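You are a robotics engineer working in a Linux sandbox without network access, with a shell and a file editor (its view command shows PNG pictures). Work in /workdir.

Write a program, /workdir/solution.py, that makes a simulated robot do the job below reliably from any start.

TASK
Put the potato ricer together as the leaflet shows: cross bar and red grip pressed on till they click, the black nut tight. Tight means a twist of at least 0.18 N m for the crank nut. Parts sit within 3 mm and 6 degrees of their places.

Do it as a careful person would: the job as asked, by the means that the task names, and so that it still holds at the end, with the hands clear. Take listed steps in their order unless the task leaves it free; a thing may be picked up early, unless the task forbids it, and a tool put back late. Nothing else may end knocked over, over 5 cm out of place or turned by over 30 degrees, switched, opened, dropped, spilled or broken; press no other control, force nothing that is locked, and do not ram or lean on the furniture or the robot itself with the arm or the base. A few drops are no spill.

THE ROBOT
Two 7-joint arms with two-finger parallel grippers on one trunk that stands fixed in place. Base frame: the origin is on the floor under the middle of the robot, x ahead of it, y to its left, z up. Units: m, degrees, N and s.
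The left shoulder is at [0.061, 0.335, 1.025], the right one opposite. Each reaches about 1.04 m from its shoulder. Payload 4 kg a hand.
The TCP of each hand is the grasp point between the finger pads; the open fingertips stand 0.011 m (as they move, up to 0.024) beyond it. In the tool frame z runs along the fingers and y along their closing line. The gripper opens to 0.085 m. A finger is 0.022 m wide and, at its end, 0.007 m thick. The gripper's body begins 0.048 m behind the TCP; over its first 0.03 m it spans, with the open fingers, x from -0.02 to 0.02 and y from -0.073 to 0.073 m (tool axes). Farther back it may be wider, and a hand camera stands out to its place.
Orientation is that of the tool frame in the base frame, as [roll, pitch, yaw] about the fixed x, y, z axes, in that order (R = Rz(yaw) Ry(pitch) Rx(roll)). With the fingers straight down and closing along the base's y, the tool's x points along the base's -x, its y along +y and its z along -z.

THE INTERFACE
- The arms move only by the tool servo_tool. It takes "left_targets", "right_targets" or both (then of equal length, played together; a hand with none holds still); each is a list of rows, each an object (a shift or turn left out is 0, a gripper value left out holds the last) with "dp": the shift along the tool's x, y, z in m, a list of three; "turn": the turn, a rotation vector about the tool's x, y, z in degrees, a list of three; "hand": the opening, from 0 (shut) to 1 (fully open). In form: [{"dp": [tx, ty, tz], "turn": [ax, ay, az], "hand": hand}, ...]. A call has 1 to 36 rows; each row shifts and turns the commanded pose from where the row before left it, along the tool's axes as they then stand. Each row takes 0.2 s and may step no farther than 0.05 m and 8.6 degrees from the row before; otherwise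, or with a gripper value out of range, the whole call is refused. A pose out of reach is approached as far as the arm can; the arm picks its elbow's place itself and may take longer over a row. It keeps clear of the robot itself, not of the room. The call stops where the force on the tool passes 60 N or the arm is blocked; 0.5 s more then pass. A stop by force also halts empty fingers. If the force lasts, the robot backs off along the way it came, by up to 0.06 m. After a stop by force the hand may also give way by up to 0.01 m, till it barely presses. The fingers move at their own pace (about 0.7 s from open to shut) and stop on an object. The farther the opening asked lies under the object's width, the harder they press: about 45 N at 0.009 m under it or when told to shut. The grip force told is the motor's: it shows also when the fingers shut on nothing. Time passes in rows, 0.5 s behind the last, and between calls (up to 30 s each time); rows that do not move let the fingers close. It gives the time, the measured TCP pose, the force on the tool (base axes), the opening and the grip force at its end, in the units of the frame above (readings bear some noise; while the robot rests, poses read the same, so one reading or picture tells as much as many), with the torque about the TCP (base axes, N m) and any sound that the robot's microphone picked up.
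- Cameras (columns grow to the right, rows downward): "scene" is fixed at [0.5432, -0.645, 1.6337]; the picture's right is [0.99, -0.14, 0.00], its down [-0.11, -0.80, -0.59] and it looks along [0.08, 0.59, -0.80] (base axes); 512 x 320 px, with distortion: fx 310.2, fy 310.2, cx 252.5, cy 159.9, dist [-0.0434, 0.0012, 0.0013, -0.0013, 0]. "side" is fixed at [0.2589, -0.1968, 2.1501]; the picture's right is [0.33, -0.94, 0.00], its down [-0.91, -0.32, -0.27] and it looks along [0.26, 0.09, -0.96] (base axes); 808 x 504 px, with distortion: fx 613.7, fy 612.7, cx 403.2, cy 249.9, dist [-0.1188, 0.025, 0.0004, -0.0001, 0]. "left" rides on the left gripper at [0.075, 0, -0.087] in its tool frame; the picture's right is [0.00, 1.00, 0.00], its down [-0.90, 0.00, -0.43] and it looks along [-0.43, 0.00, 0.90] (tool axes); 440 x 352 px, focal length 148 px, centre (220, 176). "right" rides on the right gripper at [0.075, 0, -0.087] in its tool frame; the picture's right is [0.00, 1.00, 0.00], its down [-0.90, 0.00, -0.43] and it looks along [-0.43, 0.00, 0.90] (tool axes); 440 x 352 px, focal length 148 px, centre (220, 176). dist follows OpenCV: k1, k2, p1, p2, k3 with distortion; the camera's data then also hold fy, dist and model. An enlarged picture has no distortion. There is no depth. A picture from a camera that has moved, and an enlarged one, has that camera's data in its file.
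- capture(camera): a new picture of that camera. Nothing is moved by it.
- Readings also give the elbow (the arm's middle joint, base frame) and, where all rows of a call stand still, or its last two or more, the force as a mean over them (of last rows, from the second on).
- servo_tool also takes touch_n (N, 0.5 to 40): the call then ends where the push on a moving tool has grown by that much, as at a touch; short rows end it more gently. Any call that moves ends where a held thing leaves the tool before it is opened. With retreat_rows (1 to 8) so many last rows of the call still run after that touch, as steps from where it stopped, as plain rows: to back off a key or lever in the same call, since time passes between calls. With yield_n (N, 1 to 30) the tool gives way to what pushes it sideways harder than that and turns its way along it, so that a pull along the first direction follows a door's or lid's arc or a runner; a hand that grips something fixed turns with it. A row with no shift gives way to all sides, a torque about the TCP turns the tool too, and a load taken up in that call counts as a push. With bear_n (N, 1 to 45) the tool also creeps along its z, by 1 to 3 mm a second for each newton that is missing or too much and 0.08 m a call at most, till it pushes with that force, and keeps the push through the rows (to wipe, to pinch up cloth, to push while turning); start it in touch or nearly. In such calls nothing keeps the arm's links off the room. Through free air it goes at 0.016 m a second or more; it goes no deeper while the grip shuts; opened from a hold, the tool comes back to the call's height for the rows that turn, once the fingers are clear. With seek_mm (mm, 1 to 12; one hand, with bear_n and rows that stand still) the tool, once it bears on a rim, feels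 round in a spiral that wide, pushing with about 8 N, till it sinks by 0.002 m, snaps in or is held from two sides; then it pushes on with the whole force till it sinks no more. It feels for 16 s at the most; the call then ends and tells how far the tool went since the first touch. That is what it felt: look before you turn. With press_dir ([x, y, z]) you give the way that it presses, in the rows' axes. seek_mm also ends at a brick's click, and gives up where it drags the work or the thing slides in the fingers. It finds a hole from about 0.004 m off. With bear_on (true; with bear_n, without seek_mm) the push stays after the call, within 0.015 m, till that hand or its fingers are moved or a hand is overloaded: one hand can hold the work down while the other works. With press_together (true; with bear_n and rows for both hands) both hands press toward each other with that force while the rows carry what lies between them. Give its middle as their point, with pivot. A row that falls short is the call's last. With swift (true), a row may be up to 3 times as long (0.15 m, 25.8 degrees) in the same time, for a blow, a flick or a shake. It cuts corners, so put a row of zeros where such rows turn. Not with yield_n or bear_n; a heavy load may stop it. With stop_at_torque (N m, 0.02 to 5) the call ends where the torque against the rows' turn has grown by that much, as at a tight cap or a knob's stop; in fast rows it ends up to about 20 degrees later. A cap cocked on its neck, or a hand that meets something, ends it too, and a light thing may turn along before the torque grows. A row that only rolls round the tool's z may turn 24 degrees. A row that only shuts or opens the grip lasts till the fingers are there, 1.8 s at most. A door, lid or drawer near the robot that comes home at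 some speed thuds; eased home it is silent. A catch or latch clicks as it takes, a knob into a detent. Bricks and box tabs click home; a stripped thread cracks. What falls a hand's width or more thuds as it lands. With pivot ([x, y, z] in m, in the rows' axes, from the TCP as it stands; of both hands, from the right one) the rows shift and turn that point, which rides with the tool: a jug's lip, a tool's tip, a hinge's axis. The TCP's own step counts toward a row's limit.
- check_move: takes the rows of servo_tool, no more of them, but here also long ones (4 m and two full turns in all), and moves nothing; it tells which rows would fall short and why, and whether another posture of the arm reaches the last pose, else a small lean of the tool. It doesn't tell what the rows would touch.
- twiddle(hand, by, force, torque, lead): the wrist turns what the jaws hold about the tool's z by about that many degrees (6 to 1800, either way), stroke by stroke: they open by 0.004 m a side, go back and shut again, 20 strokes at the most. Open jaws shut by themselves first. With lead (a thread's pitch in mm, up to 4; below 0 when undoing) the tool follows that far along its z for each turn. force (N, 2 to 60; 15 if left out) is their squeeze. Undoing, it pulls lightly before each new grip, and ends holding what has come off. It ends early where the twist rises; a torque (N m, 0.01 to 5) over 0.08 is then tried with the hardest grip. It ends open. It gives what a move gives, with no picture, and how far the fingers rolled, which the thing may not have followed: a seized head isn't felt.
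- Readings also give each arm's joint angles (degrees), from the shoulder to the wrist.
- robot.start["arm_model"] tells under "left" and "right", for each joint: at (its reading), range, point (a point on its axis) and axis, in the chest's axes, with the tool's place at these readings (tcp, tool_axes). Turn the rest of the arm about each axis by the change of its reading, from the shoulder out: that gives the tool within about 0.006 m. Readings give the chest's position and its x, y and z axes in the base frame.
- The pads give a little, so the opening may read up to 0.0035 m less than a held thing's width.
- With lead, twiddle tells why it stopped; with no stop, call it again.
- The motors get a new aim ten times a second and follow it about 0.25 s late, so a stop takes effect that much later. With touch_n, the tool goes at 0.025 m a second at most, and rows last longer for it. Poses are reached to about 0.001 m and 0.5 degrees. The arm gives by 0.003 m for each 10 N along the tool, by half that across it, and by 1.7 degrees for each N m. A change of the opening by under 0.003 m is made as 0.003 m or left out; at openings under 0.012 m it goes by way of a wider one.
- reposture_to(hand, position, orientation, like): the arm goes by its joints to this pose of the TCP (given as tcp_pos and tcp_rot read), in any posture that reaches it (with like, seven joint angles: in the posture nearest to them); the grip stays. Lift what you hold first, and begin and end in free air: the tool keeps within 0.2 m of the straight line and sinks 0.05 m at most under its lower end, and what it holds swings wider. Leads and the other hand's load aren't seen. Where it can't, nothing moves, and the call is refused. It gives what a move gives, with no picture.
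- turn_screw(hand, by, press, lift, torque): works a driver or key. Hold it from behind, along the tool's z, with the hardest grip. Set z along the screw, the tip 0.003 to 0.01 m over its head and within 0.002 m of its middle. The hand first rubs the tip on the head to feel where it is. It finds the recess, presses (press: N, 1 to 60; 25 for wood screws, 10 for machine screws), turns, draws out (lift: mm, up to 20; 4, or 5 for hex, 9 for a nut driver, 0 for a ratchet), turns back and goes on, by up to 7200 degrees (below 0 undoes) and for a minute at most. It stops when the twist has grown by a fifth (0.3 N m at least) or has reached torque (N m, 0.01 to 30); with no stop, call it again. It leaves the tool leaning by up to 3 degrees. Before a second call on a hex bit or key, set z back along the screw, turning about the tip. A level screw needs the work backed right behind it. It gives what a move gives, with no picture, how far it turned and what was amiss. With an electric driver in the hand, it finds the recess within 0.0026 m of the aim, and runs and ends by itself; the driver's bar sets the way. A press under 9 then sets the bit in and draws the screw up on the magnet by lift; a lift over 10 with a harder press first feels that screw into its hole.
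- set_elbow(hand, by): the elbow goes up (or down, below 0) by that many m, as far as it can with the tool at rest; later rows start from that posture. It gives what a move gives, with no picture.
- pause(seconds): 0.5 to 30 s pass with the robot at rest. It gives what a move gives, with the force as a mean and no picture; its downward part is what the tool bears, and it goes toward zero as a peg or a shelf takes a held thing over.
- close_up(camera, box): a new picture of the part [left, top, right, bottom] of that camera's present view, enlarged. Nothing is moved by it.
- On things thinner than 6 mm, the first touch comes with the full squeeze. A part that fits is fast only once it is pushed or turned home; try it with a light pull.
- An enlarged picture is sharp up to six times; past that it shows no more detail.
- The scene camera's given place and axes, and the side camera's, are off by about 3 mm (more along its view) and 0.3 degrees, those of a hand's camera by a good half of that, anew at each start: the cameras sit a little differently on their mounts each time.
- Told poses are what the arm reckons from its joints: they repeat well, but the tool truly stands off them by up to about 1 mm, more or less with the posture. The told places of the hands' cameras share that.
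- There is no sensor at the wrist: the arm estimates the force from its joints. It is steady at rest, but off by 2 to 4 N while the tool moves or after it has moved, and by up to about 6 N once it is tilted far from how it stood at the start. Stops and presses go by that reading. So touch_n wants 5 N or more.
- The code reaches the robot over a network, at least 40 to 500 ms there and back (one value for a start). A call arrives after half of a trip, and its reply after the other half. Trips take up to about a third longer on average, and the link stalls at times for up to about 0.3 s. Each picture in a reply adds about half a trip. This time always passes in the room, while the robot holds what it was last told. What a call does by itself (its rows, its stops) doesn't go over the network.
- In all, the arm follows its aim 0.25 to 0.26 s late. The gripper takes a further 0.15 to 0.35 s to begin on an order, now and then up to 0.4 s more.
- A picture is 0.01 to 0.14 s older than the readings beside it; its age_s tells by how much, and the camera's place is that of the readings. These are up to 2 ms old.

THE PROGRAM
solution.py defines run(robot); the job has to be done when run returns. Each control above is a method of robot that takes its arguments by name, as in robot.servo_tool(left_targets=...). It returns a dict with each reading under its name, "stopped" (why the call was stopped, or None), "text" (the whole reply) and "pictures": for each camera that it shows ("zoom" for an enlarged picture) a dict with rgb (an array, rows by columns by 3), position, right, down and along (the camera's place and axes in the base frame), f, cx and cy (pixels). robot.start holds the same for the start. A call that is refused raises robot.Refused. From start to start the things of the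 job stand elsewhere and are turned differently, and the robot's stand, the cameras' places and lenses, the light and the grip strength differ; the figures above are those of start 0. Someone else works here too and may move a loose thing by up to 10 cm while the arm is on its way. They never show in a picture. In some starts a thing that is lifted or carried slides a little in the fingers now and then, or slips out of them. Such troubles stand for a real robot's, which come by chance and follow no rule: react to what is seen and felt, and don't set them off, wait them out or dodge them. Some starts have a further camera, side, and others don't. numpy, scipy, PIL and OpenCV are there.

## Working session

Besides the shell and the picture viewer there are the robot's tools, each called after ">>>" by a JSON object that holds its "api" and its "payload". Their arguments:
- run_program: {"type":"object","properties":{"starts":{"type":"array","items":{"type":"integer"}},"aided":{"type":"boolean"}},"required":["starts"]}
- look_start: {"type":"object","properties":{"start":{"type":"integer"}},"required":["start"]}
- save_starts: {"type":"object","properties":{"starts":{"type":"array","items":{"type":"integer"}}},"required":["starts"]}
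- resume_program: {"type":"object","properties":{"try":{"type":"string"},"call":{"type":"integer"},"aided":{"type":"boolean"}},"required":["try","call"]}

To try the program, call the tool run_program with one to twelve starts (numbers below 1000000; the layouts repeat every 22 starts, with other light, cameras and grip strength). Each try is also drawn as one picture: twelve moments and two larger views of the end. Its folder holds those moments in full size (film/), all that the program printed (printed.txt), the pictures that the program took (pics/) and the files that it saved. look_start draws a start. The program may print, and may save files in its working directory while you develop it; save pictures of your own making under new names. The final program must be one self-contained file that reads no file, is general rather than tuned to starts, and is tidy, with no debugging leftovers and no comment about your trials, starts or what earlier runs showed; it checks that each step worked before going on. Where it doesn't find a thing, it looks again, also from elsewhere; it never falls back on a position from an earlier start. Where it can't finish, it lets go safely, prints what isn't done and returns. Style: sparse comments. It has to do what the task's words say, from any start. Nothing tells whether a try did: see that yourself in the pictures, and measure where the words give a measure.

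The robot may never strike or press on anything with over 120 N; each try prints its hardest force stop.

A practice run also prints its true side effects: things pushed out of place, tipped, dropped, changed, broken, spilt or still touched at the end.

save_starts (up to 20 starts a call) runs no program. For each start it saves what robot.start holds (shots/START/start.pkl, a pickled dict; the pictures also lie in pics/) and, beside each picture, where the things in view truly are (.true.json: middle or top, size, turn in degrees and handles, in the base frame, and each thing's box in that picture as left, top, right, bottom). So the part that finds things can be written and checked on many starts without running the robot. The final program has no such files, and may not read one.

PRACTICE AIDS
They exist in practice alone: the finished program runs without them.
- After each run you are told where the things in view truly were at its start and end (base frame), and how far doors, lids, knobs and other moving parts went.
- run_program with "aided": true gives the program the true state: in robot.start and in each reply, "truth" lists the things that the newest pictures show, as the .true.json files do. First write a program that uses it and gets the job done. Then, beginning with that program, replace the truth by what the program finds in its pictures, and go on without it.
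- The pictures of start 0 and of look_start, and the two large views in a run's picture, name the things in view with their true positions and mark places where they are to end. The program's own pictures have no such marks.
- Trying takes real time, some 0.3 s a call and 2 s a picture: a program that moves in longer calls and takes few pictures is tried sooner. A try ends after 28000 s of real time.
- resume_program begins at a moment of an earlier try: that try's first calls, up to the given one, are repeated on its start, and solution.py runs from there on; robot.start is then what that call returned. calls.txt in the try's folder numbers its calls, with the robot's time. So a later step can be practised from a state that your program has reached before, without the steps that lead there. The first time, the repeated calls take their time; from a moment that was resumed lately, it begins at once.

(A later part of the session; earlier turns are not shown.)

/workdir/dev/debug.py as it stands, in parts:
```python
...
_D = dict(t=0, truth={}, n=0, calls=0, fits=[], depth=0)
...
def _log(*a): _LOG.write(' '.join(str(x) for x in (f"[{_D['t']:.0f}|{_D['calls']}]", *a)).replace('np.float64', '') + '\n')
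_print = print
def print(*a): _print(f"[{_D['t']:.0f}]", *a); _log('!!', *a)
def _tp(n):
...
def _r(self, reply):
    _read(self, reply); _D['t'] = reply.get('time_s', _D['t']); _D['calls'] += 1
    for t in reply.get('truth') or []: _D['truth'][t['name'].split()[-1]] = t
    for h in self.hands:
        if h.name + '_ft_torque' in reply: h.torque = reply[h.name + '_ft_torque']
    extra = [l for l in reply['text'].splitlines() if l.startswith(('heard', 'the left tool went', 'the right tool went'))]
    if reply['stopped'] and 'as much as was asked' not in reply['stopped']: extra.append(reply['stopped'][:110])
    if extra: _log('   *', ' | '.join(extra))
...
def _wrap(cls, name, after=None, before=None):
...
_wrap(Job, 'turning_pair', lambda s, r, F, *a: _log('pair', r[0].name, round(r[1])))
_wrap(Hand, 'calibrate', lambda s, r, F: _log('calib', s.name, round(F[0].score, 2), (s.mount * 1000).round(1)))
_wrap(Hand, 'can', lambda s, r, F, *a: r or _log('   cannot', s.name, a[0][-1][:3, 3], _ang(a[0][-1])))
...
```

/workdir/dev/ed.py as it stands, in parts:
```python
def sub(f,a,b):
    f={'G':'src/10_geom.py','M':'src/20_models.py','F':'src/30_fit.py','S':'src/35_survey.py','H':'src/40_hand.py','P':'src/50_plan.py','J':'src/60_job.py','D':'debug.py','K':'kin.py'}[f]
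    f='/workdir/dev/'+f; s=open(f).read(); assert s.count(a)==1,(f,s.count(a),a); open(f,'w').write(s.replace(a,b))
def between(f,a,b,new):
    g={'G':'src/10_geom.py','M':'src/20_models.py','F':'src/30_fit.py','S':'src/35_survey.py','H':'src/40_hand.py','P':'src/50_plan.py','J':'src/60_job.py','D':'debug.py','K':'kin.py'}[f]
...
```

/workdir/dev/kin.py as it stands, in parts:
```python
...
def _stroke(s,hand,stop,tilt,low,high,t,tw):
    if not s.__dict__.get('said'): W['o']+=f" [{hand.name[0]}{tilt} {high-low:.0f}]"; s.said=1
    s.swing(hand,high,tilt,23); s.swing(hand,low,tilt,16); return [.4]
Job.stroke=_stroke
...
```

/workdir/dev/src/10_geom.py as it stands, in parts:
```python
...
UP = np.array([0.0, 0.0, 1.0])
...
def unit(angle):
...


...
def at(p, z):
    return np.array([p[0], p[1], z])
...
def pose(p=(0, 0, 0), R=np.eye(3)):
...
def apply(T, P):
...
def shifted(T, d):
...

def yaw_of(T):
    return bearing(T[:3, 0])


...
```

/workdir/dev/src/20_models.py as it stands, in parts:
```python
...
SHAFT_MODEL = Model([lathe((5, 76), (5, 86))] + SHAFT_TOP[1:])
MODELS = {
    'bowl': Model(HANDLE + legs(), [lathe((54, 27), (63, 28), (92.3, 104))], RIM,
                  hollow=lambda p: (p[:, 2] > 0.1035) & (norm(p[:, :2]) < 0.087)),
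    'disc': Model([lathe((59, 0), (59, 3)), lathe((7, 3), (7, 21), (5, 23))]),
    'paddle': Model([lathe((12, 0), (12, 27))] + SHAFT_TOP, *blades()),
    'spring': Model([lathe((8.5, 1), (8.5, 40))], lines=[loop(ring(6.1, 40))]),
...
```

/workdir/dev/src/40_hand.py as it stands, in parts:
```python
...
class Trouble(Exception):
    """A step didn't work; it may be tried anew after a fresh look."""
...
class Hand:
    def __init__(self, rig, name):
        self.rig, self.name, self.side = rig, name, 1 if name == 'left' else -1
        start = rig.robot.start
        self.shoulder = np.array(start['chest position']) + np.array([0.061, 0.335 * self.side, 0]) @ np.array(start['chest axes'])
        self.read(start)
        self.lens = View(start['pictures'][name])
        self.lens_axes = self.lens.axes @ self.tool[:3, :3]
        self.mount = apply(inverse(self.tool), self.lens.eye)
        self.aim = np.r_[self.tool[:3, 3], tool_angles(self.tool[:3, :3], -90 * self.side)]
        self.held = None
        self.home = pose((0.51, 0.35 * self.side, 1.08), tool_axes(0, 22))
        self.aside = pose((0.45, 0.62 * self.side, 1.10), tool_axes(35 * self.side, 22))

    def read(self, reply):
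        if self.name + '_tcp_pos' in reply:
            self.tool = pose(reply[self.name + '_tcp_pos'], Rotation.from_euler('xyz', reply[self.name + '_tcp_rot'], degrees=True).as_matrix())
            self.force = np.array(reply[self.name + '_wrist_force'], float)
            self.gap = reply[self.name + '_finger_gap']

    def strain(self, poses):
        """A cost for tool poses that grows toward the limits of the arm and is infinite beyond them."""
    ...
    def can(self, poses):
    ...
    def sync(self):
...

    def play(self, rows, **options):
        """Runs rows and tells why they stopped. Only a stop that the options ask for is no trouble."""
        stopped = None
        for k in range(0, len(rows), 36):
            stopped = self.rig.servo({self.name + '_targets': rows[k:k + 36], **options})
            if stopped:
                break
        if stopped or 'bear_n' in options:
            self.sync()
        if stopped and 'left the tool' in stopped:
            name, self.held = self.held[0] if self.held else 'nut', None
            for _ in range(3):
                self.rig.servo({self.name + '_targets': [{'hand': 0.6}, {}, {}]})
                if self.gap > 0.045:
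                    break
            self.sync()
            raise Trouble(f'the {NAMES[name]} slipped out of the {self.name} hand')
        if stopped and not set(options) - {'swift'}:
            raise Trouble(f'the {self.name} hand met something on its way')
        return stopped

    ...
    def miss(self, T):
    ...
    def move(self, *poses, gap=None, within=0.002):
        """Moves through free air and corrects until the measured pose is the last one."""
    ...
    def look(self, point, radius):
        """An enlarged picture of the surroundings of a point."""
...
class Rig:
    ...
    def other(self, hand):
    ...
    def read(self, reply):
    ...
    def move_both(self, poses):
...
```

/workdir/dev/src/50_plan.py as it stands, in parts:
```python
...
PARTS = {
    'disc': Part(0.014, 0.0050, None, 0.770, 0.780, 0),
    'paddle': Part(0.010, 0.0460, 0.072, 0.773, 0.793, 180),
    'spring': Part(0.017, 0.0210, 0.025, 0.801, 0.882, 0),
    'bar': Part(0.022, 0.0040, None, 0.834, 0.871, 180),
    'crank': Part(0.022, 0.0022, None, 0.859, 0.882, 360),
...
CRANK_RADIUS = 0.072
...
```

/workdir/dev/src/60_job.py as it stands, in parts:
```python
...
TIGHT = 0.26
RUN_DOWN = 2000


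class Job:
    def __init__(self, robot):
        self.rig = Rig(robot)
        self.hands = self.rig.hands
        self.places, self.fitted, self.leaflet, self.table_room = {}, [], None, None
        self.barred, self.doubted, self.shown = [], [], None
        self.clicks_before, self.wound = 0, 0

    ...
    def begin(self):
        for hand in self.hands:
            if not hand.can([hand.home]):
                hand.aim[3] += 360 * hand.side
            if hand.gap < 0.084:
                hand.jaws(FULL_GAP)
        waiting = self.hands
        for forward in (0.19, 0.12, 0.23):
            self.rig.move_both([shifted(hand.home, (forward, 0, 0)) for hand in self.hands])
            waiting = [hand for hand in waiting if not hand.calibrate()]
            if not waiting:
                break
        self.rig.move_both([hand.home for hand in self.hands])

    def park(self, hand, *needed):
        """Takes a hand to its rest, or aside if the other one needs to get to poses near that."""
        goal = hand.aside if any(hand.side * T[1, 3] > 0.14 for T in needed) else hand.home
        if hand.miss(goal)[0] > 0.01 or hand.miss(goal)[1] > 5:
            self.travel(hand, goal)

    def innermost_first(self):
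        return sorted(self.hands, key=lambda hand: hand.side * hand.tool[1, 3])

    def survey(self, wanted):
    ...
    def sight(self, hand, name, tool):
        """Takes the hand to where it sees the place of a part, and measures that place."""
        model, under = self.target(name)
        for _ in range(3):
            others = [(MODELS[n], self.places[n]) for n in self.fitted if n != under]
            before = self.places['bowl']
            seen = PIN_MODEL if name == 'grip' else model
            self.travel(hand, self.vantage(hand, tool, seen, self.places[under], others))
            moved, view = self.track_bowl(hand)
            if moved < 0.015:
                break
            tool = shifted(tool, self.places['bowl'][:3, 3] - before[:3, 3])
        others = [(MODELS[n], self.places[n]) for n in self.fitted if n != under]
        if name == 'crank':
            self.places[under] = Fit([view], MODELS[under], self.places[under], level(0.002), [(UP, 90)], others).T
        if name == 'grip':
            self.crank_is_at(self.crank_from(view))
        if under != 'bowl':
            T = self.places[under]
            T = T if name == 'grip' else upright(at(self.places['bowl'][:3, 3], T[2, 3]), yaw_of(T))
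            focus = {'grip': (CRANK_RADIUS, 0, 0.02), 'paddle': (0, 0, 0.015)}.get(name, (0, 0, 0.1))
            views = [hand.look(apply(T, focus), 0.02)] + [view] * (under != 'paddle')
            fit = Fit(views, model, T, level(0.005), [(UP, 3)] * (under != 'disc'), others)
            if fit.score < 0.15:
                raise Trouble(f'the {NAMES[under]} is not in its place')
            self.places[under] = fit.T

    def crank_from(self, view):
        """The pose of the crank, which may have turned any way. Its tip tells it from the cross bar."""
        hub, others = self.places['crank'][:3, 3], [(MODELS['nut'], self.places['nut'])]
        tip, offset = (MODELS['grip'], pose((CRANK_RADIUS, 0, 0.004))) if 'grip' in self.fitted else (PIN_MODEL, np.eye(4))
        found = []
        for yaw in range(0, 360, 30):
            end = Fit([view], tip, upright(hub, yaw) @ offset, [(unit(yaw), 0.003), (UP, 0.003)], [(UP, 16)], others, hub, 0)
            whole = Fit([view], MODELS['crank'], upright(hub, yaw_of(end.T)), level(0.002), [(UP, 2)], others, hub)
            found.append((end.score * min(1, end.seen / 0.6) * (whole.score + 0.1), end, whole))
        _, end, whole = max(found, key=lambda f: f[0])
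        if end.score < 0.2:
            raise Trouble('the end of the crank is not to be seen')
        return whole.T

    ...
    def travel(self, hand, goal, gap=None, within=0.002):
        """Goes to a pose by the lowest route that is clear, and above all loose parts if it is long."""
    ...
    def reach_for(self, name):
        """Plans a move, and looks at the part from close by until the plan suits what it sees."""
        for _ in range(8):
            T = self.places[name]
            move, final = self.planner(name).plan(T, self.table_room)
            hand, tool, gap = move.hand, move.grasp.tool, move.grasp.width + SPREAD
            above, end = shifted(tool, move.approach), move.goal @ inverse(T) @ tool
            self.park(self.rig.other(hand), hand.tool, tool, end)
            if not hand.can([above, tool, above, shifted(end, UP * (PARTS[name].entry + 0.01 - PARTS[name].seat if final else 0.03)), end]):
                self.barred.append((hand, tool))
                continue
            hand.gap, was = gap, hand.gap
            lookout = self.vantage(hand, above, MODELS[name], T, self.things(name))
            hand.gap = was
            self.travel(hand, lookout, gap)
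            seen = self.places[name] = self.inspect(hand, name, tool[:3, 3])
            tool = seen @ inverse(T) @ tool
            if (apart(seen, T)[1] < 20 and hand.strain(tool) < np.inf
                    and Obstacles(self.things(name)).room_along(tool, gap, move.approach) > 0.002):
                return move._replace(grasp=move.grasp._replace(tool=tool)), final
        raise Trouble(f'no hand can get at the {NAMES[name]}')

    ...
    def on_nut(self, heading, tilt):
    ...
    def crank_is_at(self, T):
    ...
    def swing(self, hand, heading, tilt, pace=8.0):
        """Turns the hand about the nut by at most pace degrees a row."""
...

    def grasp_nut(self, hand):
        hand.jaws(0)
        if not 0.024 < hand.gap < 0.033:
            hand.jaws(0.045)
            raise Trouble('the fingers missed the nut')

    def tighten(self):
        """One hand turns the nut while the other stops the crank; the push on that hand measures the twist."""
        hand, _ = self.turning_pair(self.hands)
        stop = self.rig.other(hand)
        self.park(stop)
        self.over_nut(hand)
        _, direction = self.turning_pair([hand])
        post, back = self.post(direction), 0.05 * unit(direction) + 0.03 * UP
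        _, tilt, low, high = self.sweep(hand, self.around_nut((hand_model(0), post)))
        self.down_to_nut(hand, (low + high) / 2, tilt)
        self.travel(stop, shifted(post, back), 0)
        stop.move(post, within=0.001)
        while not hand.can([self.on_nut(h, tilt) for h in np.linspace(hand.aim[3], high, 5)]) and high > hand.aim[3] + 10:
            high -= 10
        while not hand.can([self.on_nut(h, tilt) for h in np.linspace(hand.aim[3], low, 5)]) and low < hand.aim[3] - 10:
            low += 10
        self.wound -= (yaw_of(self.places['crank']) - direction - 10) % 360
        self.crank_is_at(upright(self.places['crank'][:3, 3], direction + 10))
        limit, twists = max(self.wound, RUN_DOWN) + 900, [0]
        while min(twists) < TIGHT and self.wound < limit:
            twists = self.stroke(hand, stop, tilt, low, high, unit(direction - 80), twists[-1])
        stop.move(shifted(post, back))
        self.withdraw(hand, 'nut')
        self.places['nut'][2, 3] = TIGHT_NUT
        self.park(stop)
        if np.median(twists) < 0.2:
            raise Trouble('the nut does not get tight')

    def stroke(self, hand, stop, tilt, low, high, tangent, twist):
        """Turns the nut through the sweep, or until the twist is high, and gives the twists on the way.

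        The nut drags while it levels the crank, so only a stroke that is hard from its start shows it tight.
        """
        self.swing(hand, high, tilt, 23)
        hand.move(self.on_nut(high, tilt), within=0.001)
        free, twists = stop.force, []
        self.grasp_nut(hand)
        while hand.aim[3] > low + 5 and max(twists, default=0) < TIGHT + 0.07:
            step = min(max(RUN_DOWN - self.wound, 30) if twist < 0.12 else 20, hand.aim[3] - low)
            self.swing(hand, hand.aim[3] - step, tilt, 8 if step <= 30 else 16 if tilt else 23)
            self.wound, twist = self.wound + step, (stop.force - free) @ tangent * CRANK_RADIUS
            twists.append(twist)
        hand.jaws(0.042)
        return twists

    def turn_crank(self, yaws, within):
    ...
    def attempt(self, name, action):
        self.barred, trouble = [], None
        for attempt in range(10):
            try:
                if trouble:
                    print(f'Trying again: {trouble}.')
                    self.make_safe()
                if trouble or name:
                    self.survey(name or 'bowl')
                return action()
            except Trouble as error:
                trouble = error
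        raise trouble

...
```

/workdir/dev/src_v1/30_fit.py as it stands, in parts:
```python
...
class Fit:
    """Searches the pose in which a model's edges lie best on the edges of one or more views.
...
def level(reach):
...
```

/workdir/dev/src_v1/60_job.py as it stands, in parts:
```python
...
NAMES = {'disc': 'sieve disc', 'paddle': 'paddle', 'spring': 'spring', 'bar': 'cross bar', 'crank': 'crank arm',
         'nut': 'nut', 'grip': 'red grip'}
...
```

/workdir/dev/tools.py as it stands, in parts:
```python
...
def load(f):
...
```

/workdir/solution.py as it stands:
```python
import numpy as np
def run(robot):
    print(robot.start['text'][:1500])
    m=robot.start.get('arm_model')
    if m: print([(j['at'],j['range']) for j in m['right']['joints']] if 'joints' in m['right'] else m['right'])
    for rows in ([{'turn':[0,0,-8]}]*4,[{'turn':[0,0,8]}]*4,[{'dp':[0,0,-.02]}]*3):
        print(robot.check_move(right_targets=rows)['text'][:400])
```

```bash
cd /workdir/dev; python - <<'E'
import pickle
print([k for k in pickle.load(open('/workdir/shots/4/start.pkl','rb'))])
from ed import *
sub('H',"""            self.gap = reply[self.name + '_finger_gap']
""","""            self.gap = reply[self.name + '_finger_gap']
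            self.joints = np.array(reply[self.name + '_joint angles'], float)
""")
sub('H',"        self.held = None\n        self.home","        self.held = self.posture = None\n        self.home")
sub('H',"""    def play(self, rows""",'''    def flipped(self):
        return self.joints[5] * self.posture[5] < 0

    def restore_posture(self):
        """At rest, takes the arm back to its first posture if it has drifted far from that."""
        drift = self.joints - self.posture
        if np.abs(drift).max() > 100 or np.abs(drift[3:]).max() > 40:
            orientation = Rotation.from_matrix(self.home[:3, :3]).as_euler('xyz', degrees=True)
            with contextlib.suppress(self.rig.robot.Refused):
                self.rig.read(self.rig.robot.reposture_to(hand=self.name, position=self.home[:3, 3].tolist(),
                                                          orientation=orientation.tolist(), like=self.posture.tolist()))
                self.sync()

    def play(self, rows''')
sub('J',"""        self.rig.move_both([hand.home for hand in self.hands])
""","""        self.rig.move_both([hand.home for hand in self.hands])
        for hand in self.hands:
            hand.posture = hand.joints
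""")
sub('H',"        self.held = self.posture = None\n","        self.held, self.posture = None, self.joints\n")
sub('J',"""            self.travel(hand, goal)

    def innermost""","""            self.travel(hand, goal)
            if goal is hand.home and not hand.held:
                hand.restore_posture()

    def innermost""")
sub('J',"""        for _ in range(8):
            T = self.places[name]""","""        for _ in range(12):
            T = self.places[name]""")
sub('J',"""                self.barred.append((hand, tool))
                continue
""","""                if hand.flipped():
                    self.park(hand)
                else:
                    self.barred.append((hand, tool))
                continue
""")
sub('J',"""                if trouble or name:
                    self.survey""","""                if trouble or name or any(hand.flipped() for hand in self.hands):
                    self.survey""")
between('J',"        others = [(MODELS[n], self.places[n]) for n in self.fitted if n != under]\n        if name == 'crank':","    def crank_from",'''        others = [(MODELS[n], self.places[n]) for n in self.fitted if n != under]
        if name == 'crank':
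            self.places[under] = Fit([view], MODELS[under], self.places[under], level(0.002), [(UP, 90)], others).T
        if name == 'grip':
            self.crank_is_at(self.crank_from(view))
            T = self.places[under]
            fit = Fit([hand.look(apply(T, (CRANK_RADIUS, 0, 0.02)), 0.02), view], model, T, level(0.003), [(UP, 3)], others)
        elif name == 'paddle':
            T = at_axis(self.places[under], self.places['bowl'])
            fit = Fit([hand.look(apply(T, (0, 0, 0.015)), 0.02), view], model, T, level(0.004))
        elif name != 'disc':
            fit = self.shaft_from(hand, others)
        else:
            return
        if fit.score < 0.12:
            raise Trouble(f'the {NAMES[under]} is not in its place')
        self.places[under] = fit.T

    def shaft_from(self, hand, others):
        """The fit of the shaft's tip, which is told from its shadow by the topmost part around it."""
        top, T = self.fitted[-1], at_axis(self.places['paddle'], self.places['bowl'])
        view = hand.look(apply(T, (0, 0, 0.1)), 0.02)
        start = at_axis(self.places[top], T)
        around = Fit([view], MODELS[top], start, level(0.005), [(UP, 3)] * bool(PARTS[top].period), pivot=start[:3, 3])
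        return Fit([view], SHAFT_MODEL, at_axis(T, around.T), level(0.0015), [(UP, 3)], others)

''')
sub('G',"def yaw_of(T):",'''def at_axis(T, other):
    """The pose T moved onto the plumb line through another one."""
    return pose(at(other[:3, 3], T[2, 3]), T[:3, :3])


def yaw_of(T):''')
between('J',"        while not hand.can([self.on_nut(h, tilt) for h in np.linspace(hand.aim[3], high","        self.wound -=","        low, high = (self.swing_limit(hand, end, tilt) for end in (low, high))\n")
sub('J',"    def grasp_nut(self",'''    def swing_limit(self, hand, heading, tilt):
        """How far toward a heading the arm can turn about the nut in its present posture."""
        ends = np.linspace(heading, hand.aim[3], 2 + int(abs(heading - hand.aim[3]) / 12))
        return next((end for end in ends if hand.can([self.on_nut(h, tilt) for h in np.linspace(hand.aim[3], end, 5)])), hand.aim[3])

    def grasp_nut(self''')
sub('J',"""            self.grasp_nut(hand)
            self.swing(hand, hand.aim[3] + angle, tilt)
""","""            angle = self.swing_limit(hand, hand.aim[3] + angle, tilt) - hand.aim[3]
            self.grasp_nut(hand)
            self.swing(hand, hand.aim[3] + angle, tilt)
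""")
between('J',"        limit, twists = max(self.wound","        stop.move(shifted(post, back))","""        if high - low < 30:
            raise Trouble(f'the {hand.name} hand has no room to turn the nut')
        limit, twists = max(self.wound, RUN_DOWN) + 900, [0]
        while (min(twists) < TIGHT or self.wound < self.free_until + DRAW_UP) and self.wound < limit:
            twists = self.stroke(hand, stop, tilt, low, high, unit(direction - 80), twists[-1])
""")
sub('J',"""            twists.append(twist)
""","""            twists.append(twist)
            if twist < 0.12 and self.wound - step < self.free_until + 1:
                self.free_until = self.wound
""")
sub('J',"        self.wound -= (yaw_of(self.places['crank']) - direction - 10) % 360\n","        self.wound = self.free_until = self.wound - (yaw_of(self.places['crank']) - direction - 10) % 360\n")
sub('J',"self.clicks_before, self.wound = 0, 0","self.clicks_before = self.wound = self.free_until = 0")
sub('J',"RUN_DOWN = 2000\n","RUN_DOWN = 2000\nDRAW_UP = 180\n")
sub('K',"s.swing(hand,low,tilt,16); return [.4]","s.swing(hand,low,tilt,16); s.wound+=999; return [.4]")
sub('D',"_wrap(Hand, 'calibrate'","_wrap(Hand, 'restore_posture', lambda s, r, F: np.abs(_D['j'] - s.joints).max() > 1 and _log('  * repostured', s.name, _D['j'].round(), s.joints.round(), s.miss(s.home)), lambda s: _D.update(j=s.joints))\n_wrap(Hand, 'calibrate'")
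sub('D',"def print(*a): _print(f\"[{_D['t']:.0f}]\", *a); _log('!!', *a)","def print(*a): _print(f\"[{_D['t']:.0f}]\", *a); _log('!!', *a, *[h.joints.round() for h in _D['job'].hands])")
sub('D',"    if reply['stopped'] and","    extra += [l[:150] for l in reply['text'].splitlines() if 'out of reach' in l]\n    if reply['stopped'] and")
E
sed -n '/    def stroke/,/return twists/p' src/60_job.py; python kin.py 4 11
```

```text
['stopped', 'text', 'time_s', 'left_tcp_pos', 'left_tcp_rot', 'left_wrist_force', 'left_ft_torque', 'left_finger_gap', 'left_gripper_force', 'left_joint angles', 'left_elbow', 'right_tcp_pos', 'right_tcp_rot', 'right_wrist_force', 'right_ft_torque', 'right_finger_gap', 'right_gripper_force', 'right_joint angles', 'right_elbow', 'chest position', 'chest axes', 'pictures', 'arm_model']
    def stroke(self, hand, stop, tilt, low, high, tangent, twist):
        """Turns the nut through the sweep, or until the twist is high, and gives the twists on the way.

        The nut drags while it levels the crank, so only a stroke that is hard from its start shows it tight.
        """
        self.swing(hand, high, tilt, 23)
        hand.move(self.on_nut(high, tilt), within=0.001)
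        free, twists = stop.force, []
        self.grasp_nut(hand)
        while hand.aim[3] > low + 5 and max(twists, default=0) < TIGHT + 0.07:
            step = min(max(RUN_DOWN - self.wound, 30) if twist < 0.12 else 20, hand.aim[3] - low)
            self.swing(hand, hand.aim[3] - step, tilt, 8 if step <= 30 else 16 if tilt else 23)
            self.wound, twist = self.wound + step, (stop.force - free) @ tangent * CRANK_RADIUS
            twists.append(twist)
            if twist < 0.12 and self.wound - step < self.free_until + 1:
                self.free_until = self.wound
        hand.jaws(0.042)
        return twists
 4 |di r10:1 |pa r10:0 |sp r10:0 |ba r20:1 |cr l10:0 |nu r10:0 [l0 200] |gr r65:26 r-20:7 r-0:0 || room 3 grip L0.731 t331 cpu12
11 |di r20:1 |pa r20:1 |sp r20:0 |ba l20:1 |cr l20:1 |nu r20:0 [l21 140] |gr l10:13 l-20:8 r20:0 || room 11 press L0.726 t305 cpu5
```

```bash
cd /workdir; ls dev dev/src; wc -l dev/src/*; cat dev/build.sh
```

```text
dev:
base0.py
base1.py
build.sh
debug.py
e1.py
e10.py
e11.py
e12.py
e2.py
e3.py
e4.py
e5.py
e6.py
e7.py
e8.py
e9.py
ed.py
kin.py
lay.py
lg.sh
lib.py
m.png
m1.png
m2.png
mont.py
moved.py
p1.py
src
src_v1
sv.py
svset.pkl
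svset.py
svt.py
t1.py
t10.py
t2.py
t3.py
t4.py
t5.py
t6.py
t7.py
t8.py
t9.py
tools.py
z.sh

dev/src:
10_geom.py
20_models.py
30_fit.py
35_survey.py
40_hand.py
50_plan.py
60_job.py
   99 dev/src/10_geom.py
  215 dev/src/20_models.py
  148 dev/src/30_fit.py
  158 dev/src/35_survey.py
  232 dev/src/40_hand.py
  225 dev/src/50_plan.py
  697 dev/src/60_job.py
 1774 total
#!/bin/bash
# build.sh [final | N]  (N = stop after N steps, 0 = all)
cd /workdir
if [ "$1" = final ]; then cat dev/src/*.py > solution.py; else (cat dev/src/*.py dev/debug.py; echo "STOP_AFTER = ${1:-0}") > solution.py; fi
python -c "import ast;ast.parse(open('solution.py').read())" && wc -l solution.py
```

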